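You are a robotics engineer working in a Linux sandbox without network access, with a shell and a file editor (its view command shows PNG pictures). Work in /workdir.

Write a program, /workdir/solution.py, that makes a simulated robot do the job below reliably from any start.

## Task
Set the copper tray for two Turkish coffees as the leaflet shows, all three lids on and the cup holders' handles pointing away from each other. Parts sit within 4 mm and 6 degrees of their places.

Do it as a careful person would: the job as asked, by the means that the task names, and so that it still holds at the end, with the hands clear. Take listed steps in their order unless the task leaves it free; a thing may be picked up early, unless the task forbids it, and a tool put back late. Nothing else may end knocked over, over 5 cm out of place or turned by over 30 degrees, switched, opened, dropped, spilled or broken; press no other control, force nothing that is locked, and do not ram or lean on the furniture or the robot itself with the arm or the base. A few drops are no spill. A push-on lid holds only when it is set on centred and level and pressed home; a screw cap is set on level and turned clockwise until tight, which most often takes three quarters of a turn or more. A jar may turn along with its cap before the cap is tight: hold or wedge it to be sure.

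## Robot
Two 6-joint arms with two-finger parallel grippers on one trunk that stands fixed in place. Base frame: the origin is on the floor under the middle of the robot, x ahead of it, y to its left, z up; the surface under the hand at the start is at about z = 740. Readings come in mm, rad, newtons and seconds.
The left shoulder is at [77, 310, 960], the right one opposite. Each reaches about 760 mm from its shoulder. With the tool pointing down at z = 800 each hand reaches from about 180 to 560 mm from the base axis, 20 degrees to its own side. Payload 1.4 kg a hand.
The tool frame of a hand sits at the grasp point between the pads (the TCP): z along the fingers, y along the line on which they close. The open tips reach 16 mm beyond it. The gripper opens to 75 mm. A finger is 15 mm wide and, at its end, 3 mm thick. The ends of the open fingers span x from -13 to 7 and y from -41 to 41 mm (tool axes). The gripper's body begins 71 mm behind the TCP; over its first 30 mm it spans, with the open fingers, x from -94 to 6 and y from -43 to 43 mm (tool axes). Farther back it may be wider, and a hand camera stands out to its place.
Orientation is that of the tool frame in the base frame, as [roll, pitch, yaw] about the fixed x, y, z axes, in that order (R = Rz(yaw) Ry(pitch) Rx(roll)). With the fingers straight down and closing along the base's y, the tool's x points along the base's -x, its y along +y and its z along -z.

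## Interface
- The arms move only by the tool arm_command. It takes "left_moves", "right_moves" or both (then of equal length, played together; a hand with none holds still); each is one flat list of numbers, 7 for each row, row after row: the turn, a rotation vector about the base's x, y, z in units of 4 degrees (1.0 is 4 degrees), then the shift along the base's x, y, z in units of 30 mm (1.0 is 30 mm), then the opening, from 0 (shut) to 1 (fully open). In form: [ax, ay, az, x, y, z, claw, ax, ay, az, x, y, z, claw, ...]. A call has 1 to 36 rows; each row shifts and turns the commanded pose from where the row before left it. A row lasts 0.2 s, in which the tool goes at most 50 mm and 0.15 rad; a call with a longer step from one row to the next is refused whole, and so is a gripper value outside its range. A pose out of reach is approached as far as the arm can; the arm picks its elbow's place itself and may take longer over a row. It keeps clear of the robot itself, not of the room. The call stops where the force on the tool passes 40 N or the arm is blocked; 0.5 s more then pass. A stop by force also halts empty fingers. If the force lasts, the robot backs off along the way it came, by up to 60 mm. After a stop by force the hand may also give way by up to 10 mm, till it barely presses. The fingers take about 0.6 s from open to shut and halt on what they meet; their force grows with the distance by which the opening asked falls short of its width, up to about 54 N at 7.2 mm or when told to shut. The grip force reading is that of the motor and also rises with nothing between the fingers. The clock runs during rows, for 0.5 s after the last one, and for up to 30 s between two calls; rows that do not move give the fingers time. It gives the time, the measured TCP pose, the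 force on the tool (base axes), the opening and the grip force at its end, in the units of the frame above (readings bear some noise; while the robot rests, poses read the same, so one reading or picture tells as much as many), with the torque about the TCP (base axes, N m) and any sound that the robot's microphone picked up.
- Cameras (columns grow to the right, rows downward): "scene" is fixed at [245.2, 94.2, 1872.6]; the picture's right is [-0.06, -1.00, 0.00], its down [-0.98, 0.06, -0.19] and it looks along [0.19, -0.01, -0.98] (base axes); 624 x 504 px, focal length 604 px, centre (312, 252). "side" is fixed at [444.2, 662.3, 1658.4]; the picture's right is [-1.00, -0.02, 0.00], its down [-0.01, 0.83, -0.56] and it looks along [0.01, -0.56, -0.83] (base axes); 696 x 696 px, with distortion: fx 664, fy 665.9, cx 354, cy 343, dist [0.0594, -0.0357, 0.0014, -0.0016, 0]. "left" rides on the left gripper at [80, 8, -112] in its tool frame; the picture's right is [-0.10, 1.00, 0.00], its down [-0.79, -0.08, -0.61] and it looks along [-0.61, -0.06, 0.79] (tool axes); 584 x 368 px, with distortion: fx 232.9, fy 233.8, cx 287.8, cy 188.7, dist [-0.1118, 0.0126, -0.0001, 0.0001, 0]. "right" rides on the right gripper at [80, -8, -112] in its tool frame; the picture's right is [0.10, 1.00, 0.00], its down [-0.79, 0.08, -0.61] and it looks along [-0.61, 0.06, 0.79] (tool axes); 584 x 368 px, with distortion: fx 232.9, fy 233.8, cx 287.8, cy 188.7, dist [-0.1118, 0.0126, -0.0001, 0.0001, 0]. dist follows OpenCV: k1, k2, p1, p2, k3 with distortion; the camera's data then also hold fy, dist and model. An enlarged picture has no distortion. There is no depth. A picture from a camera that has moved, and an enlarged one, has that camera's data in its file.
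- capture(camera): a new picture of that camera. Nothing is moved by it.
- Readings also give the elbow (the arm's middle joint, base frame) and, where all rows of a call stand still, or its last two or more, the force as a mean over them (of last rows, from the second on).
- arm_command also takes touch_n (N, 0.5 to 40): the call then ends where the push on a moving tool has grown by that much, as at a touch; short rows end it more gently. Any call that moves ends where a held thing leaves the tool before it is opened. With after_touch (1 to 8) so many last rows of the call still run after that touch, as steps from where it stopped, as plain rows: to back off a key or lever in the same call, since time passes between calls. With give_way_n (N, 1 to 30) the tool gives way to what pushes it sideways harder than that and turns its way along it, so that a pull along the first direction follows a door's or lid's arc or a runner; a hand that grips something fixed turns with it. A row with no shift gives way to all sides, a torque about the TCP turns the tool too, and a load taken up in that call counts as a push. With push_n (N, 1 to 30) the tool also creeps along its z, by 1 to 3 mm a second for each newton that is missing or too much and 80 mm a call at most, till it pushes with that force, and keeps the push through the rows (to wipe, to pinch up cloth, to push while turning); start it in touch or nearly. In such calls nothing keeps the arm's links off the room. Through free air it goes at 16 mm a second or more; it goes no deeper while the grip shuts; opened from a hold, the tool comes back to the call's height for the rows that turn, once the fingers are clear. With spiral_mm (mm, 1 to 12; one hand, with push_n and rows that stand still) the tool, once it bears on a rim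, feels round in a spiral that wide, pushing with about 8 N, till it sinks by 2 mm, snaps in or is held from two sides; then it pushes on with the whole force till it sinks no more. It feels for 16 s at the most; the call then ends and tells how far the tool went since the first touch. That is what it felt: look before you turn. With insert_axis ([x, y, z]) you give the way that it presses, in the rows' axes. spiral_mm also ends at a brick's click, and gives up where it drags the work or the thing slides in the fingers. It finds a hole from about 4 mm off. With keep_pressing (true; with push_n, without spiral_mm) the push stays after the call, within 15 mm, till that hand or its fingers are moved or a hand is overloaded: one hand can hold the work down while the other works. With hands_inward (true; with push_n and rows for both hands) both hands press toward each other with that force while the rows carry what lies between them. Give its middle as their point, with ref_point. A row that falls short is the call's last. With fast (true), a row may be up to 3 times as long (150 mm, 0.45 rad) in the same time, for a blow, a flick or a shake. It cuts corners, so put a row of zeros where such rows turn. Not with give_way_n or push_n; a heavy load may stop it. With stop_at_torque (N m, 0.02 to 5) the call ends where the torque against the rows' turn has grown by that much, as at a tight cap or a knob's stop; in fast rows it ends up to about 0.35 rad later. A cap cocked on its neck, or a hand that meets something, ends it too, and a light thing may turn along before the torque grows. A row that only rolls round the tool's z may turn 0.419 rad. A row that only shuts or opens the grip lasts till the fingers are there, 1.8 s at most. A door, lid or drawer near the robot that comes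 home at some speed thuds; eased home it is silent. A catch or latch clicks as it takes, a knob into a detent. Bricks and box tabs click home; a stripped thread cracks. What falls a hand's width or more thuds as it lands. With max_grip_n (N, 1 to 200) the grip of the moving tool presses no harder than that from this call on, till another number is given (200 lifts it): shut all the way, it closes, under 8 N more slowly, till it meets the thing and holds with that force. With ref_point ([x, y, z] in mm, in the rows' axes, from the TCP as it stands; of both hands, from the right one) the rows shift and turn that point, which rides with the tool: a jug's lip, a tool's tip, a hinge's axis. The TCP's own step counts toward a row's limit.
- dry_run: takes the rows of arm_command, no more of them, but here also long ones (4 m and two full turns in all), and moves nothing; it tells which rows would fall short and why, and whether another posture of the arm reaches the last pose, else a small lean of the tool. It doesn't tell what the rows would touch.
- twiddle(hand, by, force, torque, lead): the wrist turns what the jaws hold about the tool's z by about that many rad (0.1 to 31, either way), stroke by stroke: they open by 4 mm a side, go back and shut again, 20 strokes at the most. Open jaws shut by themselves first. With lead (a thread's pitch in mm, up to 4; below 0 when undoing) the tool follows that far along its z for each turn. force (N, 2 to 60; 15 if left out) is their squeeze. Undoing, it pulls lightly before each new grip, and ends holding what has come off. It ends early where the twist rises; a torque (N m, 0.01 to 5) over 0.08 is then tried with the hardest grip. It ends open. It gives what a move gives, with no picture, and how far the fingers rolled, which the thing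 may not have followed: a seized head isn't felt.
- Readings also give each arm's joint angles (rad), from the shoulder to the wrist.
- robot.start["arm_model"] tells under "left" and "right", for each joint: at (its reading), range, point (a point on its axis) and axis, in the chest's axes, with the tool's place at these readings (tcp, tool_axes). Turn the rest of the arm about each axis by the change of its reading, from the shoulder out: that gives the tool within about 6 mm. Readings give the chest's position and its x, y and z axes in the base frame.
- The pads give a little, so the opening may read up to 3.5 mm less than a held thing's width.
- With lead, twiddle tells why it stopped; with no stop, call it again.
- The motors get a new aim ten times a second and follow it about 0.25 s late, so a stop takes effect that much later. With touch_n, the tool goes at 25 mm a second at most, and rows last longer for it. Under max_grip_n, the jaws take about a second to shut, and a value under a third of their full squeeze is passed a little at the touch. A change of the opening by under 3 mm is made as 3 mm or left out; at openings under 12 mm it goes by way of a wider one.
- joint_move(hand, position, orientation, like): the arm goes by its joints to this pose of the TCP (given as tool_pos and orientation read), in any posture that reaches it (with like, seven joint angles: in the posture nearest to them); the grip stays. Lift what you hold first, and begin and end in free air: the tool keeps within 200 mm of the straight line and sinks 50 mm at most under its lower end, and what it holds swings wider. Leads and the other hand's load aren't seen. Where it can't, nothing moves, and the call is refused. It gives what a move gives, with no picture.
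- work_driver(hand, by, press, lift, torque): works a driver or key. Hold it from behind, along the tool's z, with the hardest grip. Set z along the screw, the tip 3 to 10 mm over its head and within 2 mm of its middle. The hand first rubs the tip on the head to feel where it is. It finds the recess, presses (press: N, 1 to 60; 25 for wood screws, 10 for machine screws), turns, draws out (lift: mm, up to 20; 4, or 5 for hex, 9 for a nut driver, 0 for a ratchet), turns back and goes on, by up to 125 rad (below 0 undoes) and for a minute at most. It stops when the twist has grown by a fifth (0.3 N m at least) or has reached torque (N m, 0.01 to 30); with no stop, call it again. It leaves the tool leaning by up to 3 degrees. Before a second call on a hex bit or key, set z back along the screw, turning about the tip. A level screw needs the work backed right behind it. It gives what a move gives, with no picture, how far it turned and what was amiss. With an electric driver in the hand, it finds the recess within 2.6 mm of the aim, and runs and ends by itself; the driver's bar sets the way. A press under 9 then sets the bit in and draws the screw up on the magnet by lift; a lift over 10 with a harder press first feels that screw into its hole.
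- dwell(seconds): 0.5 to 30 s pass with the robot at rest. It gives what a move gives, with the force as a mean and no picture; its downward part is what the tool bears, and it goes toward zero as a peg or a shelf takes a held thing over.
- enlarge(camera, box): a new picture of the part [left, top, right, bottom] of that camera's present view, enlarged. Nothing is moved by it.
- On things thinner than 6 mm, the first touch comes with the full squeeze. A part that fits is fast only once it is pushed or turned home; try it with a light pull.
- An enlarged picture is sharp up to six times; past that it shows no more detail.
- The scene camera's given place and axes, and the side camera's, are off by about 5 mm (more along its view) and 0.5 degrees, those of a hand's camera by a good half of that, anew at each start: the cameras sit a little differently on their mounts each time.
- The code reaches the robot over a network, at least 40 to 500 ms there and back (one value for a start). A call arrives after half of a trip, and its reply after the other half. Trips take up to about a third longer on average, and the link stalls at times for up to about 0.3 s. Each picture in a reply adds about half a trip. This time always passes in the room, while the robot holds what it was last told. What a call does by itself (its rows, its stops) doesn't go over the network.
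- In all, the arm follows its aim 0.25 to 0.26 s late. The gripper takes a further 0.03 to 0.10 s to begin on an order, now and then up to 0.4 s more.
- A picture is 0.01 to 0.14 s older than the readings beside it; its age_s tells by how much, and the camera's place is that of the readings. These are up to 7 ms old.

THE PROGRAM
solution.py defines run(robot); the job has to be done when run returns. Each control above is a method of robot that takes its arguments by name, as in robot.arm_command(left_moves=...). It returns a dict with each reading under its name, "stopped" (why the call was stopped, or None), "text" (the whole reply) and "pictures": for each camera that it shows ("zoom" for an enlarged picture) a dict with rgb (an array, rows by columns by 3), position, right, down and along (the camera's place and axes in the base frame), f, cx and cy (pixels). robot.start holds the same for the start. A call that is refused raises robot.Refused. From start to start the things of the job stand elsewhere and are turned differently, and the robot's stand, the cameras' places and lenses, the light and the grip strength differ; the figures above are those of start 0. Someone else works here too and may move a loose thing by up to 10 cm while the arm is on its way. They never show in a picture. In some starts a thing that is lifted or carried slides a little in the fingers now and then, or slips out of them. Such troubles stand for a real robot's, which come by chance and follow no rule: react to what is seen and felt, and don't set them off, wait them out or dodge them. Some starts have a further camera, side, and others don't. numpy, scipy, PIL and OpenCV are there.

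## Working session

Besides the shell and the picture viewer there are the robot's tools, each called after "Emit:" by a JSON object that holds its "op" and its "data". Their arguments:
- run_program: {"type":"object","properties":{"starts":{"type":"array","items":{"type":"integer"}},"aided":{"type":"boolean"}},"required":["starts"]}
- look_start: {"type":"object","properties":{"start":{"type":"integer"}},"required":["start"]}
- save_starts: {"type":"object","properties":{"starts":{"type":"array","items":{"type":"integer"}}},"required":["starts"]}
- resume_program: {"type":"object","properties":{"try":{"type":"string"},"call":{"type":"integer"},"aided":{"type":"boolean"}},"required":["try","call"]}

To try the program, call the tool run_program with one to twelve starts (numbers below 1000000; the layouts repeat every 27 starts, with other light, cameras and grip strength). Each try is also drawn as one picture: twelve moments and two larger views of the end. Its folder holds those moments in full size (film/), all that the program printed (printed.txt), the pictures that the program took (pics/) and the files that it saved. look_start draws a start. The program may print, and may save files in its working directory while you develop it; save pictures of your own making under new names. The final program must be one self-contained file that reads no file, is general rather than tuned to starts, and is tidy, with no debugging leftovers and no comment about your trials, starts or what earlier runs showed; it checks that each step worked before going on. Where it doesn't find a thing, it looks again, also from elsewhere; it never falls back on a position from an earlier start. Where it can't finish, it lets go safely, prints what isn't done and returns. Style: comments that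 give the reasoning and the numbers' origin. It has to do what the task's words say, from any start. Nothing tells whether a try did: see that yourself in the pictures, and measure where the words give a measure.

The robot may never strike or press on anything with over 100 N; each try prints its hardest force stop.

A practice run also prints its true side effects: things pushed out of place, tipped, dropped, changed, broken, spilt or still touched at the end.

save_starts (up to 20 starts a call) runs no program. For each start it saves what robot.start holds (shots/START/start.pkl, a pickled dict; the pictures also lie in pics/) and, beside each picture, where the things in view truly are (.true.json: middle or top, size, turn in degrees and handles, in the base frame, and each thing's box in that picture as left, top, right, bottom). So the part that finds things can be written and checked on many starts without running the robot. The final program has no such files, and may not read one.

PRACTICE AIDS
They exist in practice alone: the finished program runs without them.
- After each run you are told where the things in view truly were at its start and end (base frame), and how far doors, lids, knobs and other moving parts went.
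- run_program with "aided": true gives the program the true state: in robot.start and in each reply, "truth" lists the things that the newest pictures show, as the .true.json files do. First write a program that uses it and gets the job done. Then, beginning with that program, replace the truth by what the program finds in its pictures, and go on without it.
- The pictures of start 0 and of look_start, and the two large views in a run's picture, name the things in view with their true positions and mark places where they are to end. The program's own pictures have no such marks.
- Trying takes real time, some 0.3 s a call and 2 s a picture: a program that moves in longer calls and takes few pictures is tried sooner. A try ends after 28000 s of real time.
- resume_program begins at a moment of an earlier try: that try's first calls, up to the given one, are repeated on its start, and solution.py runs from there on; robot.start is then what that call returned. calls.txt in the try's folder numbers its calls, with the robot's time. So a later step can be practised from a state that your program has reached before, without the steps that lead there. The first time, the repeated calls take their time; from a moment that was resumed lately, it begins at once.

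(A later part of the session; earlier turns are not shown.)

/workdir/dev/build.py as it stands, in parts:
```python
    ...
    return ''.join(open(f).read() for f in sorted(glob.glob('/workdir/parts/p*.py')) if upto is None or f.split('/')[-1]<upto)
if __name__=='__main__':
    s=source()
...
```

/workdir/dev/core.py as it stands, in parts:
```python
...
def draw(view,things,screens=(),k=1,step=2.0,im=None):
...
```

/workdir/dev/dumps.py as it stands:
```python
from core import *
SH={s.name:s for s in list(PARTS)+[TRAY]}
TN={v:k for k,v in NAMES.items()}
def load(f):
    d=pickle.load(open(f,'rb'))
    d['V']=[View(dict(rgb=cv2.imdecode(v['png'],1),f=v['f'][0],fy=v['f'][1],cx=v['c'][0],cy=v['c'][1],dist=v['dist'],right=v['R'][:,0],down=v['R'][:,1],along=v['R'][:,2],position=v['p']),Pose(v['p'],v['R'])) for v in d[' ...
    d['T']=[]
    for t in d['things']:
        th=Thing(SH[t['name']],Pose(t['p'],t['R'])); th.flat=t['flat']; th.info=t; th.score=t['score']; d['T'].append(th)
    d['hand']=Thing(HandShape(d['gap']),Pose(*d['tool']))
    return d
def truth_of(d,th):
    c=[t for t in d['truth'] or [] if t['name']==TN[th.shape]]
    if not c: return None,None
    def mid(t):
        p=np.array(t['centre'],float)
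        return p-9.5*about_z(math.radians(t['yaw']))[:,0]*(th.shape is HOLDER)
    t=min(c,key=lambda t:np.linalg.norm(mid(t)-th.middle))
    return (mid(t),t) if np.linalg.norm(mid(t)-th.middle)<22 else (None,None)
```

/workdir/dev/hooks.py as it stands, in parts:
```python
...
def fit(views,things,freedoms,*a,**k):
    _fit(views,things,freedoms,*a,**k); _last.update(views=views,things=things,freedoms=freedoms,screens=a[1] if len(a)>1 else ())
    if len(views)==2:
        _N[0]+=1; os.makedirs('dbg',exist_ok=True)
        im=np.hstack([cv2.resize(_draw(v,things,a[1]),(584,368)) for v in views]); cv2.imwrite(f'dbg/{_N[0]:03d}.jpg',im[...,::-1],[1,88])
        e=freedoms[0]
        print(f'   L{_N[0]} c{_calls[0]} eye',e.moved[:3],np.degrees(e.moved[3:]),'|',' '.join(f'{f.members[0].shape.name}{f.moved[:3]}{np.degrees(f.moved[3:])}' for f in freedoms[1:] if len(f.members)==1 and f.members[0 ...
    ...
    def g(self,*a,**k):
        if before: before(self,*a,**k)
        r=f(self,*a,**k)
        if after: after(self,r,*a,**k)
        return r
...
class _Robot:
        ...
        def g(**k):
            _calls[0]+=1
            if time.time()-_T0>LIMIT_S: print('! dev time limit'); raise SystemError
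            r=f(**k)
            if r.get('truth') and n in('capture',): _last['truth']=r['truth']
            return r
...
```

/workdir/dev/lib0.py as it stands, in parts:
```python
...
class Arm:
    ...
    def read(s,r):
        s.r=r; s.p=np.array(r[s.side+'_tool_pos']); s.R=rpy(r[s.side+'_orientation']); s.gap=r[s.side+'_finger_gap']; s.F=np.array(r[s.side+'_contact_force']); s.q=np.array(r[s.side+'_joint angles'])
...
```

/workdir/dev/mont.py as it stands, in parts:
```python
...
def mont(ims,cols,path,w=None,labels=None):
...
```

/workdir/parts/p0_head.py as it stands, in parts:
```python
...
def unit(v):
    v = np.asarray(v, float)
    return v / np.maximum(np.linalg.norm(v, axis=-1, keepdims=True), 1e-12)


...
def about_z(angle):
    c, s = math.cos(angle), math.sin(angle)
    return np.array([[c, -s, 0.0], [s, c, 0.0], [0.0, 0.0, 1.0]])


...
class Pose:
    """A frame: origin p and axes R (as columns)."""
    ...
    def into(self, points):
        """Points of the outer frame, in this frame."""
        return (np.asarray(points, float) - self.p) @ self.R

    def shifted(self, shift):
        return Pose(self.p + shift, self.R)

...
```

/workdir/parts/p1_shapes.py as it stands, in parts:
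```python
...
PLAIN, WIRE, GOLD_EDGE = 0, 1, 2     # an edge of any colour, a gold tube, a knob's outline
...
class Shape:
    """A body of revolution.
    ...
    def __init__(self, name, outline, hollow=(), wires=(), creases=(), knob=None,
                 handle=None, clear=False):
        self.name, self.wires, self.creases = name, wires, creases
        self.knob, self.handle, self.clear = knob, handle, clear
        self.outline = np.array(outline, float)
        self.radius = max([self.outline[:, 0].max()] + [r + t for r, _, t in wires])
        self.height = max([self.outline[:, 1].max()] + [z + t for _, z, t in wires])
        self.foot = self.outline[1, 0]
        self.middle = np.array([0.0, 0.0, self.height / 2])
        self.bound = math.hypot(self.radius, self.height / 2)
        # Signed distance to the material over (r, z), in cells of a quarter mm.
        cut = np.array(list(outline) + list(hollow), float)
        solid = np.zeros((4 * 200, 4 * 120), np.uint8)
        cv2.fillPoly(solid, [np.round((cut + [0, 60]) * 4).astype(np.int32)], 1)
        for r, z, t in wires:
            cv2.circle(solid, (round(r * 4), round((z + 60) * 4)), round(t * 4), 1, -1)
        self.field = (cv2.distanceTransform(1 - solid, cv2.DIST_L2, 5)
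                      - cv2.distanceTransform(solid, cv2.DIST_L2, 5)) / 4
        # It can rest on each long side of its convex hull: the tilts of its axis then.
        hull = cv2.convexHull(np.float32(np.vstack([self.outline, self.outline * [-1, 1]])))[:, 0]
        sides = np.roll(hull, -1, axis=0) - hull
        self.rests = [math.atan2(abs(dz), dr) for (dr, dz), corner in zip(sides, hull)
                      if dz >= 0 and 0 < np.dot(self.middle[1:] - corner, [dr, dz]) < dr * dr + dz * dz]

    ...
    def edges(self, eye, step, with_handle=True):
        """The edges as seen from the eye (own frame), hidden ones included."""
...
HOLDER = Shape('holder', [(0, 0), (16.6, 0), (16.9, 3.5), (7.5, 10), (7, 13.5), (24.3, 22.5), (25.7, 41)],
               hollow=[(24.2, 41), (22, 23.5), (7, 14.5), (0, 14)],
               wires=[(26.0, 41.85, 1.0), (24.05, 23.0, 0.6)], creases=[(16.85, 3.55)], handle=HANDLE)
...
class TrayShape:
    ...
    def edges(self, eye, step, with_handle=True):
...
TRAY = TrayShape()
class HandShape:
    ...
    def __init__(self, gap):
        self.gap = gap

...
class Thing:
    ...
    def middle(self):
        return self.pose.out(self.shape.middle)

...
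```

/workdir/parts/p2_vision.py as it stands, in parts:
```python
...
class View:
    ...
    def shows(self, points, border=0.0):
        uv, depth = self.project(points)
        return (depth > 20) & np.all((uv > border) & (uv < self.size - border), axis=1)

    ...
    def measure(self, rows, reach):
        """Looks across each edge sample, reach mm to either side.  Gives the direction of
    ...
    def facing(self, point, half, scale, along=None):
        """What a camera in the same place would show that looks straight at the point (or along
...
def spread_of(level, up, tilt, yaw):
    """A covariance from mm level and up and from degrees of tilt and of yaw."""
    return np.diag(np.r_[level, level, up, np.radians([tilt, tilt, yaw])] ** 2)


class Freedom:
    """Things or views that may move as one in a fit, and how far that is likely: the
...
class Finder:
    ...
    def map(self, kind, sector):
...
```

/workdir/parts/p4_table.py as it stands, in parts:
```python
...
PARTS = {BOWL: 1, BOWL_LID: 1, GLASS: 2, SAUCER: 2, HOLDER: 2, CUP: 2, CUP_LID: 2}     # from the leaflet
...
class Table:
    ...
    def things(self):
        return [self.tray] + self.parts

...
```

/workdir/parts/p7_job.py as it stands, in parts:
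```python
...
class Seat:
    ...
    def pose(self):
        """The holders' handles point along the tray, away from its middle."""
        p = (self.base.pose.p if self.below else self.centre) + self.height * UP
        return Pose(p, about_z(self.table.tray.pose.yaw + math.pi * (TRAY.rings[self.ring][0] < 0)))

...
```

```bash
cd /workdir; cat dev/sh.py; grep -n -A26 "^PUT c530" runs/026_start3/log.txt | cut -c1-260 | sed -E 's/ +/ /g'; grep -A60 "^PUT c190" runs/026_start3/log.txt | grep -v trim| cut -c1-200 | sed -E 's/ +/ /g' | head -22
```

```text
import sys,glob,cv2,numpy as np
d=sorted(glob.glob(f'/workdir/runs/{sys.argv[1]}*'))[-1]; half='h' in sys.argv
ns=[a for a in sys.argv[2:] if a!='h']
ims=[cv2.imread(f'{d}/dbg/{int(n):03d}.jpg') for n in ns]
for n,i in zip(ns,ims): cv2.putText(i,n,(4,18),0,.6,(255,0,255),2)
if half:
    ims=[i[:,:584] for i in ims]; ims+=[0*ims[0]]*(len(ims)%2); ims=[np.hstack(ims[k:k+2]) for k in range(0,len(ims),2)]
cv2.imwrite('/workdir/pics/a.png',np.vstack(ims))
384:PUT c530 holder ok [0.3 0.2 0. ] tilt 0.0 score 0.67 yaw 0.3
385-CHOOSE c530 t972 holder [ 410.6 -322.9 764.5] right cost 0.0 lean 0 saucer+ None
386- L126 c535 eye [ 1.9 -1.6 0.9] [-0. -0.2 -0.1] | holder[-4.1 -0.6 1.4][-1.8 0. 1.3] | cup:0.37/2 cup lid:0.76/122 holder:0.66/126
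387- L127 c538 eye [ 1.1 -0.1 0.8] [ 0.3 -0.1 -0.2] | holder[0.6 0.7 1.2][ 1.1 0.5 -2.2] | cup:0.79/24 cup lid:0.73/128 holder:0.69/153
388- L128 c541 eye [0.4 1.4 0.2] [ 0.2 0. -0. ] | holder[-0.2 -0.4 0.3][-0.2 0.2 2. ] | cup:0.77/19 cup lid:0.73/127 holder:0.71/155
389- trim [-0.7 -3. 0.2] [0. 0. 0.]
390- trim [-0.1 -1.6 0.7] [0. 0. 0.]
391- trim [-0.1 -1.5 0.8] [0. 0. 0.]
392- trim [-0. -1.5 0.9] [0. 0. 0.]
393- fingers 0 gap 51.2
394- L129 c549 eye [ 0.3 -0.1 0.3] [ 0.1 0. -0.2] | holder[-0.1 0.3 0.1][ 0.1 -0.9 0.1] | cup:0.78/21 cup lid:0.73/128 holder:0.67/143
395- L130 c552 eye [-1.1 -1. 2.4] [ 0.1 -0.2 -0.1] | saucer[-1.5 1.1 0. ][-0. -0. 0.] holder[-0.1 0.1 0.2][ 0.4 0.6 -0.2] | tray:0.61/114 saucer:0.57/96 cup:0.79/18 bowl lid:0.56/115 glass:0.63/156 glass:0.39/23 bowl:0.55/74 holder:0.71/143
396- = holder est[ 5.8 -1.8 68.1] T0.7 true[ 4.8 -1. 66. ] T1 ; saucer est[ 1.2 1.4 11.6] T0.0 true[ 1.4 1.9 12. ] T0 tray [523. 64.] -89.0 view [ 0.4 0.2 -0.9]
397- L131 c555 eye [0.2 0.1 0.1] [-0.4 0.1 -0.2] | saucer[-0.1 0.1 0. ][-0. -0. -0.] holder[-0.1 0.4 0.8][0.2 0.2 0.2] | tray:0.62/109 saucer:0.66/74 bowl lid:0.74/97 glass:0.61/115 glass:0.41/10 bowl:0.59/78 holder:0.66/142
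398- = holder est[ 2.5 0.8 34.7] T0.7 true[ 2.9 1.1 32. ] T0 ; saucer est[ 1.1 1.3 11.6] T0.0 true[ 1.4 0.9 12. ] T0 tray [523. 64.] -89.0 view [ 0.4 0.2 -0.9]
399- trim [ 0.8 1.5 -5.6] [ 0.4 -0.6 0.3]
400- trim [ 0.7 1.5 -4. ] [ 0.4 -0.7 0.3]
401- trim [-0.6 1. -3.1] [ 0.3 -0.5 0.2]
402- L132 c560 eye [ 0.1 0.3 -0. ] [-0.2 0.2 -0.1] | saucer[-0.1 0.2 0. ][-0. -0. -0.] holder[-0.1 0. 0.3][0.3 0.1 0.2] | tray:0.62/110 saucer:0.59/79 bowl lid:0.74/109 glass:0.60/109 glass:0.47/9 bowl:0.62/77 holder:0.65/143
403- = holder est[ 1.1 1.9 32.3] T0.8 true[ 1.9 2.1 29. ] T1 ; saucer est[ 0.9 1.2 11.6] T0.0 true[ 1.4 0.9 12. ] T0 tray [523. 64.] -89.0 view [ 0.5 0.2 -0.9]
404- L133 c563 eye [ 0.1 -0. 0.8] [-0. 0.1 -0. ] | saucer[0. 0.1 0. ][-0. 0. -0.] holder[-0. -0.1 0.2][-0.9 -0.1 0.5] | tray:0.62/110 saucer:0.58/80 bowl lid:0.76/106 glass:0.57/108 glass:0.51/10 bowl:0.62/77 holder:0.67/142
405- = holder est[ 0.5 1.8 32.2] T1.4 true[ 0.9 1.9 29. ] T0 ; saucer est[ 0.7 1.2 11.6] T0.0 true[ 1.4 1.9 12. ] T0 tray [523. 64.] -89.0 view [ 0.5 0.2 -0.9]
406- L134 c566 eye [-0.6 0.6 -1.3] [-0.2 0. 0.1] | saucer[-0.2 0.4 0. ][-0. -0. 0.] holder[-0.1 0.2 0.5][ 0.2 0.1 -0.1] | tray:0.61/115 saucer:0.57/81 bowl lid:0.76/104 glass:0.58/108 glass:0.51/12 bowl:0.65/77 holder:0.66/142
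407- = holder est[-0.5 -0.3 32.9] T0.7 true[ 0.9 0.9 29. ] T0 ; saucer est[ 0.4 1.1 11.6] T0.0 true[ 1.4 1.9 12. ] T0 tray [523. 64.] -89.0 view [ 0.5 0.2 -0.9]
408- trim [ 0. -0.7 -6.3] [-0.1 0.1 -0.4]
409- trim [ 0.1 -0.7 -6.7] [-0.2 0.1 -0.4]
410- L135 c571 eye [0. 0.3 0.3] [0. 0. 0.] | saucer[-0.1 0. 0. ][ 0. -0. -0.] holder[ 0. -0.2 -0.4][-0. 0.1 0.3] | tray:0.63/116 saucer:0.61/76 bowl lid:0.70/116 glass:0.57/108 glass:0.45/14 bowl:0.62/77 holder:0.66/141
PUT c190 glass ok [-0.1 -2.1 0. ] tilt 0.0 score 0.63 yaw 0.0
CHOOSE c190 t329 glass [ 664.8 -262. 784.4] right cost 1.5 lean 37 glass+ None
 L43 c194 eye [-0.7 0.5 1.1] [ 0.1 0. -0. ] | glass[ 2.7 -1.1 -0. ][-0. -0. -0.1] | cup lid:0.74/77 glass:0.59/156
 L44 c197 eye [0.4 1.1 0.2] [0.2 0.2 0. ] | glass[ 0.2 -1.2 -0. ][-0. -0. -0.1] | cup lid:0.69/80 glass:0.60/156
 L45 c200 eye [ 0.1 0.5 -0. ] [-0. -0.1 0. ] | glass[ 0.4 -0.3 -0. ][ 0. -0. -0.] | cup lid:0.68/86 glass:0.57/150
 fingers 0 gap 43.0
 L46 c204 eye [-0. -0. -1.2] [ 0.1 -0.1 -0. ] | glass[-1.7 1.4 2.9][-3.2 -1.4 -0.1] | cup lid:0.70/75 glass:0.49/122
 L47 c207 eye [ 0.2 -1.8 -1.3] [-0.5 0.4 -0.3] | glass[-1.3 0.4 0.6][ 0.1 0.1 -0.1] | tray:0.65/120 cup:0.85/38 bowl lid:0.74/112 glass:0.52/94 bowl:0.63/73 glass:0.48/125
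 = glass est[ 4.2 2.1 81.7] T0.4 true[ 5. 2.5 70. ] T2 tray [520. 67.] -90.0 view [ 0.1 0.8 -0.7]
 L48 c210 eye [ 0.6 -0.3 0.6] [-0.1 -0. 0. ] | glass[-0.8 0.1 0.3][0.1 1.3 0. ] | tray:0.62/137 cup:0.71/9 bowl lid:0.74/99 glass:0.48/75 bowl:0.72/90 glass:0.53/125
 = glass est[-0.5 1.7 52.6] T0.5 true[ 0. 2.5 41. ] T2 tray [520. 67.] -90.0 view [ 0.1 0.8 -0.6]
 L49 c215 eye [0.1 0.3 0.1] [ 0. -0.1 0. ] | glass[-0.2 -0. -0. ][0.1 0.1 0. ] | tray:0.61/139 cup:0.73/10 bowl lid:0.76/101 glass:0.47/76 bowl:0.72/91 glass:0.54/125
 = glass est[-1. 1.2 52.5] T0.3 true[ 0. 2.5 40. ] T2 tray [520. 67.] -90.0 view [ 0.1 0.8 -0.6]
 L50 c220 eye [0.1 0.1 0. ] [-0. 0. -0.] | glass[-0. -0. 0.][ 0. -0.1 0. ] | tray:0.61/139 cup:0.73/10 bowl lid:0.76/101 glass:0.47/75 bowl:0.72/91 glass:0.54/127
 = glass est[-0.9 1.1 52.5] T0.2 true[ 0. 2.5 40. ] T1 tray [520. 67.] -90.0 view [ 0.1 0.8 -0.6]
 L51 c226 eye [0.1 0.1 0.6] [-0.2 -0.1 -0.1] | glass[ 0. 0.1 -0.2][ 0.1 2.6 -0.1] | tray:0.64/130 cup:0.48/3 bowl lid:0.77/97 glass:0.48/67 bowl:0.72/92 glass:0.54/126
 = glass est[-1.1 2.6 52.5] T1.4 true[ 0. 3.5 41. ] T2 tray [520. 67.] -90.0 view [ 0.1 0.8 -0.6]
 L52 c229 eye [ 0.1 0.1 -1.4] [ 0.1 0. -0. ] | glass[-0. 0.1 0. ][-0.1 0. -0. ] | tray:0.62/135 bowl lid:0.75/94 glass:0.47/71 bowl:0.75/94 glass:0.55/126
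 = glass est[-0.8 0.8 52.5] T0.9 true[ 0. 2.5 40. ] T1 tray [520. 67.] -90.0 view [ 0.1 0.8 -0.5]
 L53 c234 eye [-0.1 0.2 0. ] [-0.1 0. 0.1] | glass[-0.3 -0.1 0.1][ 0.2 -0.1 0. ] | tray:0.63/134 bowl lid:0.76/94 glass:0.49/71 bowl:0.73/95 glass:0.55/126
 = glass est[-0.8 0.5 52.4] T0.9 true[ 0. 2.5 41. ] T2 tray [520. 67.] -90.0 view [ 0.1 0.8 -0.5]
 L54 c239 eye [-0.3 0.4 0. ] [-0. -0. 0.] | glass[ 0. 0. -0.][-0. 0.1 -0. ] | tray:0.62/134 bowl lid:0.75/94 glass:0.47/72 bowl:0.73/95 glass:0.55/126
```

```bash
cd /workdir; python dev/sh.py 026_start3 45 46 132
```

```text
(no output)
```

View /workdir/pics/a.png

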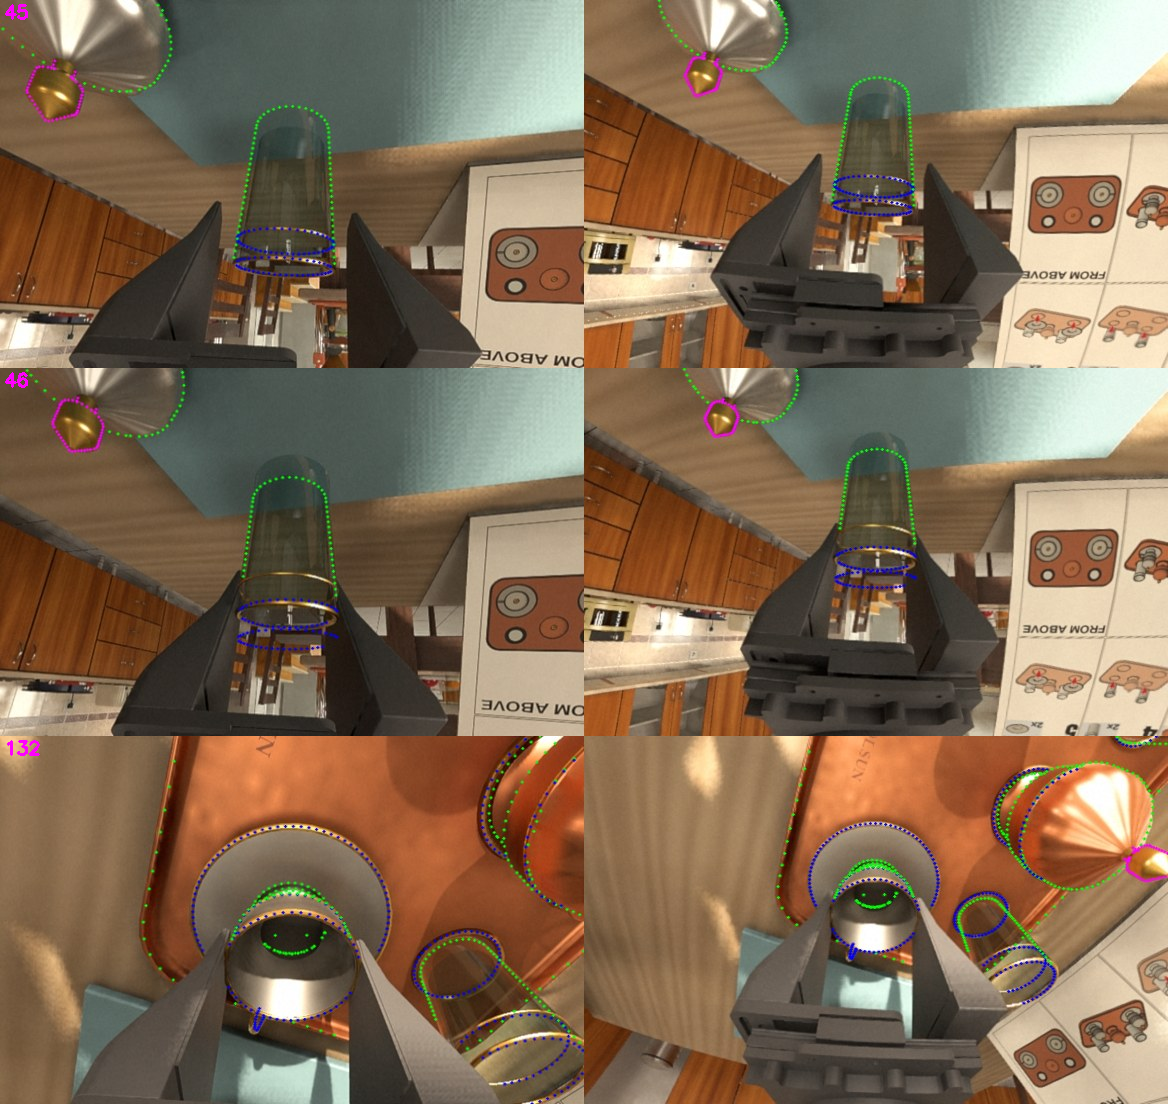

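```bash
cd /workdir; sed -i 's/(22, 23.5), (7, 14.5), (0, 14)\]/(22, 23.5), (13, 19), (0, 17)]/' parts/p1_shapes.py
cat > dev/ba.py <<'E'
from dumps import *
import collections, multiprocessing as mp, re
SRC=open('/workdir/parts/p1_shapes.py').read()
HOL={}
_orig=Shape.__init__
def grab():
    ns={}; exec(open('/workdir/parts/p0_head.py').read()+SRC.replace("self.outline = np.array(outline, float)","self.outline = np.array(outline, float); self.hol = list(hollow)"),ns)
    for s in ns.values():
        if type(s).__name__=='Shape': HOL[s.name]=s.hol
grab()
# parameter layout
P={}; 
for s in PARTS:
    P[s.name]=dict(o=s.outline.copy(),w=np.array(s.wires,float).reshape(-1,3),c=np.array(s.creases,float).reshape(-1,2),h=np.array(s.handle,float) if s.handle else np.zeros((0,3)))
IDX={}; N=0
for n,p in P.items():
    for k in 'owch': IDX[n,k]=N; N+=2*len(p[k])
TP=np.array([35.5,25.15,82,57.5,22.15,88,-38.5,28.15,5.0,150,102,14.0]); TP=np.array([TRAY.rings['bowl'][1],TRAY.rings['bowl'][2],*TRAY.rings['glass+'],*TRAY.rings['saucer+'],TRAY.ring_z,*TRAY.half,TRAY.height]); T0=N; N+=len(TP)
F0=N; N+=2   # focal scale, wire lift
def apply(x):
    for s in PARTS:
        p=P[s.name]; g=lambda k:x[IDX[s.name,k]:IDX[s.name,k]+2*len(p[k])].reshape(-1,2)
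        o=p['o']+g('o'); w=p['w'].copy(); w[:,:2]+=g('w'); c=p['c']+g('c'); h=p['h'].copy(); h[:,[0,2]]+=g('h')
        mid=s.middle.copy()
        s.__init__(s.name,o.tolist(),HOL[s.name],[tuple(a) for a in w.tolist()],[tuple(a) for a in c.tolist()],s.knob,h.tolist() or None,s.clear); s.middle=mid
    t=TP+x[T0:T0+len(TP)]
    TRAY.rings={'bowl':(0,t[0],t[1]),'glass-':(-t[2],t[3],t[4]),'glass+':(t[2],t[3],t[4]),'saucer-':(-t[5],t[6],t[7]),'saucer+':(t[5],t[6],t[7])}
    TRAY.ring_z=t[8]; TRAY.half=t[9:11]; TRAY.height=t[11]
def jac(th,rows,side):
    Q=th.pose.into(rows[:,:3]); s=side@th.pose.R; J=np.zeros((len(rows),N)); ar=np.arange(len(rows))
    if th.shape is TRAY:
        R=np.array(list(TRAY.rings.values())); k=np.abs(np.linalg.norm(Q[:,None,:2]-R[:,:2],axis=2)-R[:,2]).argmin(1); wire=rows[:,9]==WIRE
        sr=np.sum(unit(Q[:,:2]-R[k,:2])*s[:,:2],1); sx=s[:,0]*np.sign(R[k,0])
        for kk,(ix,iy,ir) in enumerate([(None,0,1),(2,3,4),(2,3,4),(5,6,7),(5,6,7)]):
            m=wire&(k==kk)
            if ix: J[m,T0+ix]=sx[m]
            J[m,T0+iy]=s[m,1]; J[m,T0+ir]=sr[m]
        J[wire,T0+8]=s[wire,2]; m=~wire
        J[m,T0+9]=(s[:,0]*np.sign(Q[:,0]))[m]; J[m,T0+10]=(s[:,1]*np.sign(Q[:,1]))[m]; J[m,T0+11]=s[m,2]
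        return J
    S=th.shape; r=np.hypot(Q[:,0],Q[:,1]); g=np.c_[(s[:,0]*Q[:,0]+s[:,1]*Q[:,1])/np.maximum(r,1e-6),s[:,2]]; q=np.c_[r,Q[:,2]]; left=np.ones(len(rows),bool)
    for key,pts,kind in (('w',np.array(S.wires).reshape(-1,3)[:,:2],WIRE),('c',np.array(S.creases).reshape(-1,2),PLAIN)):
        for j,pt in enumerate(pts):
            m=left&(np.linalg.norm(q-pt,axis=1)<.01)&(rows[:,9]==kind); b=IDX[S.name,key]+2*j; J[m,b:b+2]=g[m]; left&=~m
    for key,line,m in (('h',np.array(S.handle or np.zeros((0,3)))[:,[0,2]],left&(rows[:,9]==WIRE)),('o',S.outline,left&(rows[:,9]!=WIRE))):
        if not m.any() or len(line)<2: continue
        d=np.diff(line,axis=0); t=np.clip(((q[m,None]-line[:-1])*d).sum(2)/(d*d).sum(1),0,1); e=np.linalg.norm(line[:-1]+d*t[...,None]-q[m,None],axis=2); j=e.argmin(1); t=t[np.arange(len(j)),j]; b=IDX[S.name,key]+2*j
        for c in (0,1): J[ar[m],b+c]+=g[m,c]*(1-t); J[ar[m],b+2+c]+=g[m,c]*t
    return J
def one(args):
    f,x=args
    d=load(f); tray=d['T'][0]; things=[]; fr=[]
    anchor=None
    for th in d['T']:
        if not th.info['fitted']: continue
        p,t=truth_of(d,th)
        if p is None or th.info['score']<.4: continue
        if anchor is None: anchor=(p-th.middle)*[1,1,0]
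        if np.linalg.norm((p-th.middle-anchor))>7 and th.shape is not TRAY: continue
        if th.shape is TRAY:
            th.pose=Pose([*p[:2],740],about_z(math.radians(t['yaw']))); cov=spread_of(.3,.01,.01,.3)
        elif t['tilt']==0 and not th.info['held'] and th.flat:
            th.pose=Pose([*p[:2],th.pose.p[2]],about_z(math.radians(t['yaw']))); cov=spread_of(.3,.15,.2,.4)
        else:
            th.pose=th.pose.shifted(p-th.middle); cov=spread_of(.35,.4,1 if t['tilt']<2 else 3,2)
        things.append(th); fr.append(Freedom([th],th.middle,cov))
    if len(things)<2: return None
    V=d['V']; hand=d['hand']
    for m in V+[hand]: m.pose=m.pose.shifted(anchor)
    eye=Freedom(V+[hand],hand.pose.p,spread_of(10,10,2,2)); fr=[eye]+fr; screens=[hand]+[t for t in d['T'] if t.info['fitted']]
    fit(V,things,fr,[4,2.5,1.5],screens,step=3)
    Js=[];Ks=[];offs=[];ws=[]
    for th in things:
        if th.score<.4: continue
        rows=th.edges(V[0].pose.p,3.0,screens)
        for v in V:
            sh=v.shows(rows[:,:3],5) if len(rows) else np.zeros(0,bool); seen,rows=rows[sh],rows[~sh]
            if not len(seen): continue
            side,off,st,px=v.measure(seen,1.5); k=np.argmax(st*np.exp(-.5*(off/1.0)**2),1); ar=np.arange(len(k)); off=off[ar,k]; st=st[ar,k]
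            noise=np.hypot(.5*px,np.where(seen[:,9]==PLAIN,.3,.12)); w=st**2/noise**2/(1+(off/(noise*2))**2)/6
            K=np.hstack([((th in q.members)-(v in q.members))*np.c_[side,np.cross(seen[:,:3]-q.pivot,side)] for q in fr])
            J=jac(th,seen,side); rel=seen[:,:3]-v.pose.p; J[:,F0]=np.sum((rel-np.outer(rel@v.pose.axis,v.pose.axis))*side,1)/100
            Js.append(J);Ks.append(K);offs.append(off);ws.append(w)
    if not Js: return None
    J,K,off,w=map(np.concatenate,(Js,Ks,offs,ws))
    prior=block_diag(*[np.linalg.inv(q.covariance) for q in fr]); H=K.T@(K*w[:,None])+prior; h=K.T@(w*off)-prior@np.concatenate([q.moved for q in fr])
    B=J.T@(K*w[:,None]); Hi=np.linalg.inv(H)
    return f,J.T@(J*w[:,None])-B@Hi@B.T,J.T@(w*off)-B@Hi@h,np.mean([t.score for t in things]),d['side']
def report(x):
    for s in PARTS: print(s.name,'\n  o',[tuple(a) for a in s.outline.round(1).tolist()],'\n  w',np.round(s.wires,2).tolist(),'c',np.round(s.creases,2).tolist(),'h',np.round(s.handle or [],1).tolist())
    print('tray',(TP+x[T0:F0]).round(2),'was',TP)
if __name__=='__main__':
    files=sorted(glob.glob(f'/workdir/runs/{sys.argv[1]}*/dump/*.pkl'))[::int(sys.argv[2])]
    x=np.zeros(N); prior=np.full(N,1.0**-2)
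    for n,p in P.items():
        for j,(r,z) in enumerate(p['o']):
            if r==0: prior[IDX[n,'o']+2*j]=1e8
            if z==0: prior[IDX[n,'o']+2*j+1]=1e8
    prior*=4; prior[F0:]=1e8
    for it in range(int(sys.argv[3])):
        with mp.Pool(2) as pool: R=[r for r in pool.map(one,[(f,x) for f in files],8) if r]
        A=sum(r[1] for r in R); b=sum(r[2] for r in R)
        dx=np.linalg.solve(A+np.diag(prior),b-prior*x); x+=dx; apply(x); print('it',it,len(R),'score',np.mean([r[3] for r in R]).round(4),'max step',np.abs(dx).max().round(2))
        G=collections.defaultdict(list)
        for r in R: G[r[0].split('/')[-3],r[4]].append(r)
        print(' focal %',{k:round(sum(r[2][F0]-r[1][F0]@dx for r in g)/sum(r[1][F0,F0] for r in g),2) for k,g in G.items()})
    report(x); pickle.dump(x,open('ba.pkl','wb'))
E
cd dev; time OMP_NUM_THREADS=1 python ba.py 026 3 3
```

```text
it 0 251 score 0.693 max step 0.88
 focal % {('026_start2', 1): np.float64(0.29), ('026_start2', -1): np.float64(-0.11), ('026_start3', 1): np.float64(-0.15), ('026_start3', -1): np.float64(0.14), ('026_start5', 1): np.float64(0.09), ('026_start5', -1): np.float64(0.14), ('026_start7', 1): np.float64(0.1), ('026_start7', -1): np.float64(-0.31)}
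it 1 251 score 0.6994 max step 0.44
 focal % {('026_start2', 1): np.float64(0.27), ('026_start2', -1): np.float64(-0.05), ('026_start3', 1): np.float64(-0.16), ('026_start3', -1): np.float64(0.17), ('026_start5', 1): np.float64(0.06), ('026_start5', -1): np.float64(0.15), ('026_start7', 1): np.float64(0.05), ('026_start7', -1): np.float64(-0.33)}
it 2 251 score 0.7001 max step 0.48
 focal % {('026_start2', 1): np.float64(0.26), ('026_start2', -1): np.float64(-0.06), ('026_start3', 1): np.float64(-0.17), ('026_start3', -1): np.float64(0.18), ('026_start5', 1): np.float64(0.05), ('026_start5', -1): np.float64(0.17), ('026_start7', 1): np.float64(-0.01), ('026_start7', -1): np.float64(-0.35)}
bowl 
  o [(0.0, -0.0), (21.7, -0.0), (22.1, 2.7), (7.0, 8.5), (6.9, 16.5), (27.6, 26.7), (29.6, 43.0)] 
  w [[29.39, 43.32, 1.0]] c [] h []
bowl lid 
  o [(0.0, -0.0), (26.1, 0.0), (26.8, 4.0), (29.4, 4.2), (30.2, 6.1), (28.7, 17.3), (27.0, 20.6), (17.0, 27.3), (2.7, 37.3), (2.4, 40.4), (5.6, 43.6), (5.8, 49.7), (0.0, 56.5)] 
  w [] c [] h []
glass 
  o [(0.0, -0.0), (18.7, -0.0), (22.7, 71.0)] 
  w [[21.71, 71.67, 1.0], [22.13, 60.15, 0.5]] c [] h []
saucer 
  o [(-0.0, -0.0), (25.0, -0.0), (24.6, 4.3), (44.3, 13.2)] 
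  w [[44.81, 14.7, 1.0]] c [[18.87, 7.68]] h []
holder 
  o [(-0.0, 0.0), (16.6, -0.0), (16.7, 3.4), (7.5, 10.0), (6.6, 14.3), (24.4, 22.5), (25.9, 41.0)] 
  w [[26.05, 42.09, 1.0], [24.0, 23.2, 0.6]] c [[16.73, 3.68]] h [[27.8, 0.0, 38.0], [37.3, 0.0, 39.0], [40.1, 0.0, 38.1], [42.7, 0.0, 35.2], [42.9, 0.0, 29.7], [40.6, 0.0, 25.6], [37.9, 0.0, 24.5], [26.8, 0.0, 23.8]]
cup 
  o [(-0.0, 0.0), (12.6, 0.0), (18.0, 5.6), (20.5, 11.5), (22.2, 19.5), (24.1, 33.9), (25.2, 44.0)] 
  w [[24.29, 44.83, 1.0]] c [] h []
cup lid 
  o [(-0.0, 0.0), (21.2, 0.0), (22.5, 4.2), (25.0, 5.1), (25.7, 6.3), (24.1, 13.7), (22.1, 16.3), (11.5, 21.9), (2.6, 26.2), (2.5, 29.6), (5.5, 32.5), (5.8, 38.9), (0.0, 45.4)] 
  w [] c [] h []
tray [ 35.87  25.2   81.93  57.84  22.15  87.95 -38.15  28.17   4.7  149.83 102.41  13.73] was [ 35.5   25.15  82.    57.5   22.15  88.   -38.5   28.15   5.   150.   102.    14.  ]
real	0m49.006s
user	1m29.227s
sys	0m2.881s
```

```bash
cd /workdir; grep -A32 "^PUT c723" runs/026_start2/log.txt | grep -v -E "trim|^ +L" | cut -c1-200 | sed -E 's/ +/ /g' | head -12; grep -B4 -E "^PUT c(411|491)" runs/026_start5/log.txt | grep -E "=|PUT" | cut -c1-200 | sed -E 's/ +/ /g'; grep -B8 -E "^PUT c(411)" runs/026_start5/log.txt | grep -E "=" | cut -c1-200 | sed -E 's/ +/ /g' | head -2;  grep -B1 -E "^PUT c333" runs/026_start3/log.txt | cut -c1-150; grep "^SURVEY c690" runs/026_start2/log.txt | cut -c1-700; python - <<'E'
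import pickle,glob
for f in sorted(glob.glob('/workdir/runs/026_start2/dump/*.pkl'))[-75:-30:6]:
    d=pickle.load(open(f,'rb')); print(f[-7:],[(t['centre'],t['yaw'],t['tilt']) for t in d['truth'] if t['name']=='cup holder'])
E
```

```text
PUT c723 cup lid relay [-0.9 0.8 0. ] tilt 0.0 score 0.75 yaw 0.0
CHOOSE c723 t1401 cup [553.2 155. 784.3] left cost 0.8 lean 14 None (array([340., 300., 740.]), array([0., 0., 1.]))
 = cup est[-2.8 -1.7 44.2] T0.9 true[-1.5 -0.9 44. ] T0 tray [465. 99.] -173.0 view [-0.5 0.3 -0.8]
 = cup est[-2.6 -1.8 44.2] T0.9 true[-1.5 -0.9 44. ] T0 tray [465. 99.] -173.0 view [-0.5 0.4 -0.8]
 = cup est[-2.4 -1.9 44.2] T0.9 true[-1.5 -0.9 44. ] T0 tray [465. 99.] -173.0 view [-0.6 0.4 -0.7]
 fingers 0 gap 51.5
 = cup est[ 0.6 -3.6 83.7] T2.9 true[-0.4 -0. 82. ] T1 tray [465. 99.] -173.0 view [-0.6 0.4 -0.7]
 fingers 62.6 gap 62.4
PUT c774 cup relay [ 1.2 -0.3 15.7] tilt 1.6 score 0.68 yaw 0.0
CHOOSE c774 t1497 holder [553.9 154.4 769.1] left cost 0.3 lean 16 saucer- None
 = holder est[ 2.6 -1.5 29.7] T4.1 true[ 0.6 -0.8 33. ] T9 ; saucer est[ 0.6 -2.2 11.6] T0.0 true[ 1.3 0.2 12. ] T0 tray [473. 14.] 22.0 view [ 0.4 0.2 -0.9]
 = holder est[ 1.9 -1.8 30. ] T5.4 true[ 0.6 -0.8 33. ] T9 tray [473. 14.] 22.0 view [ 0.3 0.2 -0.9]
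PUT c411 holder REJECT [-0.6 -0.3 1.1] tilt 5.4 score 0.64 yaw -0.1
 = holder est[-0. -1.5 30.3] T5.9 true[ 1.4 0.6 31. ] T7 ; saucer est[ 1.2 -1.2 11.6] T0.0 true[ 1.3 0.2 12. ] T0 tray [473. 14.] 22.0 view [-0.5 -0. -0.8]
 = holder est[ 0. -1.5 29.9] T5.9 true[ 1.4 0.6 31. ] T7 tray [473. 14.] 22.0 view [-0.5 -0. -0.9]
PUT c491 holder REJECT [-1.5 1.4 1. ] tilt 5.9 score 0.66 yaw -0.2
 = saucer est[ 0.5 -2.2 11.6] T0.0 true[ 1.3 0.2 12. ] T0 ; holder est[ 0.4 -2.1 30.4] T0.5 true[-0.7 -1.3 33. ] T5 tray [473. 14.] 22.0 view [ 0.4 0.2 -0.9]
 = holder est[ 2.6 -1.5 29.7] T4.1 true[ 0.6 -0.8 33. ] T9 ; saucer est[ 0.6 -2.2 11.6] T0.0 true[ 1.3 0.2 12. ] T0 tray [473. 14.] 22.0 view [ 0.4 0.2 -0.9]
      = saucer est[ 1.9  3.7 11.6] T0.0 true[ 1.   1.5 12. ] T0 tray [521.  67.] -90.0 view [ 0.4  0.7 -0.6]
PUT c333 saucer REJECT [ 3.7 -1.9  0. ] tilt 0.0 score 0.66 yaw 0.0
SURVEY c690 t1343 tray [468.  104.5 740. ] -173 saucer[379, 133, 752] 0.67/0.66; cup[380, 134, 784] 0.60/0.00; saucer[553, 153, 752] 0.65/0.62; cup[553, 155, 784] 0.58/0.37; holder[379, 133, 769] 0.72/0.69; cup lid[554, 156, 823] 0.84/0.83; cup lid[378, 133, 823] 0.87/0.86; glass[392, 38, 780] 0.60/0.48; bowl[473, 70, 766] 0.65/0.39; glass[557, 57, 780] 0.60/0.45; holder[554, 154, 769] 0.69/0.59 T1; bowl lid[474, 71, 810] 0.78/0.78 MISSING []
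123.pkl [([558.0, 151.0, 769.0], 15.0, 0), ([366.0, 126.0, 769.0], -173.0, 0)]
129.pkl [([558.0, 150.0, 769.0], 15.0, 0), ([366.0, 126.0, 769.0], -173.0, 0)]
135.pkl [([558.0, 150.0, 769.0], 15.0, 0), ([366.0, 126.0, 769.0], -173.0, 0)]
141.pkl [([558.0, 150.0, 769.0], 15.0, 0), ([366.0, 126.0, 769.0], -173.0, 0)]
147.pkl [([559.0, 150.0, 769.0], 15.0, 0), ([366.0, 126.0, 769.0], -173.0, 0)]
153.pkl [([559.0, 150.0, 769.0], 15.0, 0), ([366.0, 126.0, 769.0], -173.0, 0)]
159.pkl [([559.0, 150.0, 769.0], 15.0, 0), ([366.0, 126.0, 769.0], -173.0, 0)]
165.pkl [([559.0, 150.0, 769.0], 15.0, 0), ([366.0, 126.0, 769.0], -173.0, 0)]
```

```bash
cd /workdir; sed -n '/^PUT c372/,/^PUT c411/p' runs/026_start5/log.txt | sed -E 's/ +/ /g; s/\| tray.*(holder:[0-9.\/]+).*/\1/; s/tray \[.*view/v/' | cut -c1-170; python - <<'E'
import pickle,glob
last=None
for f in sorted(glob.glob('/workdir/runs/026_start2/dump/*.pkl')):
    d=pickle.load(open(f,'rb')); x=[(t['centre'],t['yaw'],t['tilt']) for t in d['truth'] if t['name']=='cup holder' and abs(t['centre'][0]-558)<20 and abs(t['centre'][1]-150)<20]
    if x and x[0][1]!=last: last=x[0][1]; print(f[-7:],x,[t['name'] for t in d['things'] if t['held']],d['gap'])
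E
```

```text
PUT c372 saucer ok [ 1.9 -2.2 0. ] tilt 0.0 score 0.48 yaw 0.0
CHOOSE c372 t673 holder [455. 497.3 761.4] left cost 0.0 lean 0 saucer- None
 L88 c376 eye [ 0.5 -0.3 2.3] [-0.2 -0.1 0. ] | holder[-1.4 1.9 -0. ][ 0. 0. -0.9] | cup lid:0.65/24 holder:0.61/141
 L89 c379 eye [-0.2 0.1 -0.2] [-0.2 -0.1 -0. ] | holder[-0.1 0.1 0. ][0. 0. 0.7] | cup lid:0.68/23 holder:0.64/161
 L90 c382 eye [-0.5 0.8 0.8] [-0.1 -0.1 0. ] | holder[ 0.1 -0.5 -0. ][0. 0. 0.] | cup lid:0.69/22 holder:0.60/168
 trim [ 0. -1.5 -0.3] [0. 0. 0.]
 trim [2.5 1.4 1.7] [0. 0. 0.]
 trim [1.4 0.4 2.2] [0. 0. 0.]
 fingers 0 gap 52.0
 L91 c390 eye [-0.2 0.6 -0.1] [0. 0. 0.1] | holder[ 0. 0.9 -1. ][ 3.2 0.9 -1. ] | cup lid:0.67/23 holder:0.57/151
 L92 c393 eye [-0.5 1.9 -2.1] [0.6 0. 0.2] | saucer[-0.7 0.3 0. ][-0. -0. -0.] holder[ 0.4 0.4 -0.4][ 0.7 -0.2 -0.9] holder:0.63/152
 = saucer est[ 0.4 -2.2 11.6] T0.0 true[ 1.3 0.2 12. ] T0 ; holder est[ 2.5 -0. 61.2] T1.5 true[ 1. 0. 62.] T3 v [ 0.4 0.2 -0.9]
 L93 c396 eye [-0.3 0.3 -0.7] [0.3 0. 0. ] | saucer[0.1 0. 0. ][-0. -0. -0.] holder[ 0.1 0. -0.6][ 0.1 0. -0.3] holder:0.61/149
 = saucer est[ 0.5 -2.2 11.6] T0.0 true[ 1.3 0.2 12. ] T0 ; holder est[-0.3 -1.1 33.6] T0.6 true[-1.6 -0.9 36. ] T4 v [ 0.4 0.2 -0.9]
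 trim [ 1.1 -0.9 -4.6] [-0.6 -0.1 0.5]
 trim [ 0.6 -1.4 -3.8] [-0.4 -0.1 0.3]
 L94 c400 eye [-0.2 -0. -0.1] [ 0.1 -0. -0. ] | saucer[ 0.1 -0. -0. ][-0. -0. -0.] holder[-0. -0.1 0.1][ 0. -0.1 -0.4] holder:0.61/149
 = saucer est[ 0.5 -2.2 11.6] T0.0 true[ 1.3 0.2 12. ] T0 ; holder est[-0.1 -2.2 30.9] T0.3 true[-1.6 -0.9 33. ] T4 v [ 0.4 0.2 -0.9]
 L95 c403 eye [0.2 0.5 0.2] [0.1 0. 0.1] | saucer[ 0. 0. -0.][-0. -0. 0.] holder[0.1 0.2 0.2][ 0.1 0.5 -0. ] holder:0.61/150
 = saucer est[ 0.5 -2.2 11.6] T0.0 true[ 1.3 0.2 12. ] T0 ; holder est[ 0.4 -2.1 30.4] T0.5 true[-0.7 -1.3 33. ] T5 v [ 0.4 0.2 -0.9]
 trim [-0.7 1.2 -6.3] [0. 0. 0.]
 fingers 64.8 gap 64.8
 L96 c408 eye [-0.8 -0.5 -1. ] [0.1 0.1 0.1] | saucer[ 0.1 0.1 -0. ][-0. -0. -0.] holder[ 1.6 0.9 -0.6][-2.2 2.8 -0.2] holder:0.63/170
 = holder est[ 2.6 -1.5 29.7] T4.1 true[ 0.6 -0.8 33. ] T9 ; saucer est[ 0.6 -2.2 11.6] T0.0 true[ 1.3 0.2 12. ] T0 v [ 0.4 0.2 -0.9]
 L97 c411 eye [ 0. 0.2 -0.2] [ 0. 0. -0.1] | holder[-0.4 -0.2 0.3][-1.1 0.8 0.6] holder:0.64/161
 = holder est[ 1.9 -1.8 30. ] T5.4 true[ 0.6 -0.8 33. ] T9 v [ 0.3 0.2 -0.9]
PUT c411 holder REJECT [-0.6 -0.3 1.1] tilt 5.4 score 0.64 yaw -0.1
090.pkl [([559.0, 144.0, 806.0], 6.0, 0)] ['holder'] 51.0
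093.pkl [([558.0, 149.0, 774.0], 7.0, 1)] ['holder'] 51.0
122.pkl [([560.0, 153.0, 770.0], 15.0, 7)] ['cup'] 48.9
```

```bash
cd /workdir/dev; cat > dz.py <<'E'
from dumps import *
ims=[]
for n in sys.argv[3:]:
    d=load(glob.glob(f'/workdir/runs/{sys.argv[1]}/dump/{int(n):03d}.pkl')[0])
    c=[t for t in d['T'] if t.shape.name==sys.argv[2]]; th=min(c,key=lambda t:np.linalg.norm(t.middle-d['point']))
    v=d['V'][0].facing(th.middle,42,4.5); ims+=[v.rgb.copy(),draw(v,[th],[d['hand']]+d['T'],step=2)]
mont(ims,4 if len(ims)<=8 else 6,'/workdir/pics/a.png')
E
python dz.py 026_start5 holder 90 91 92 97
```

```text
(no output)
```

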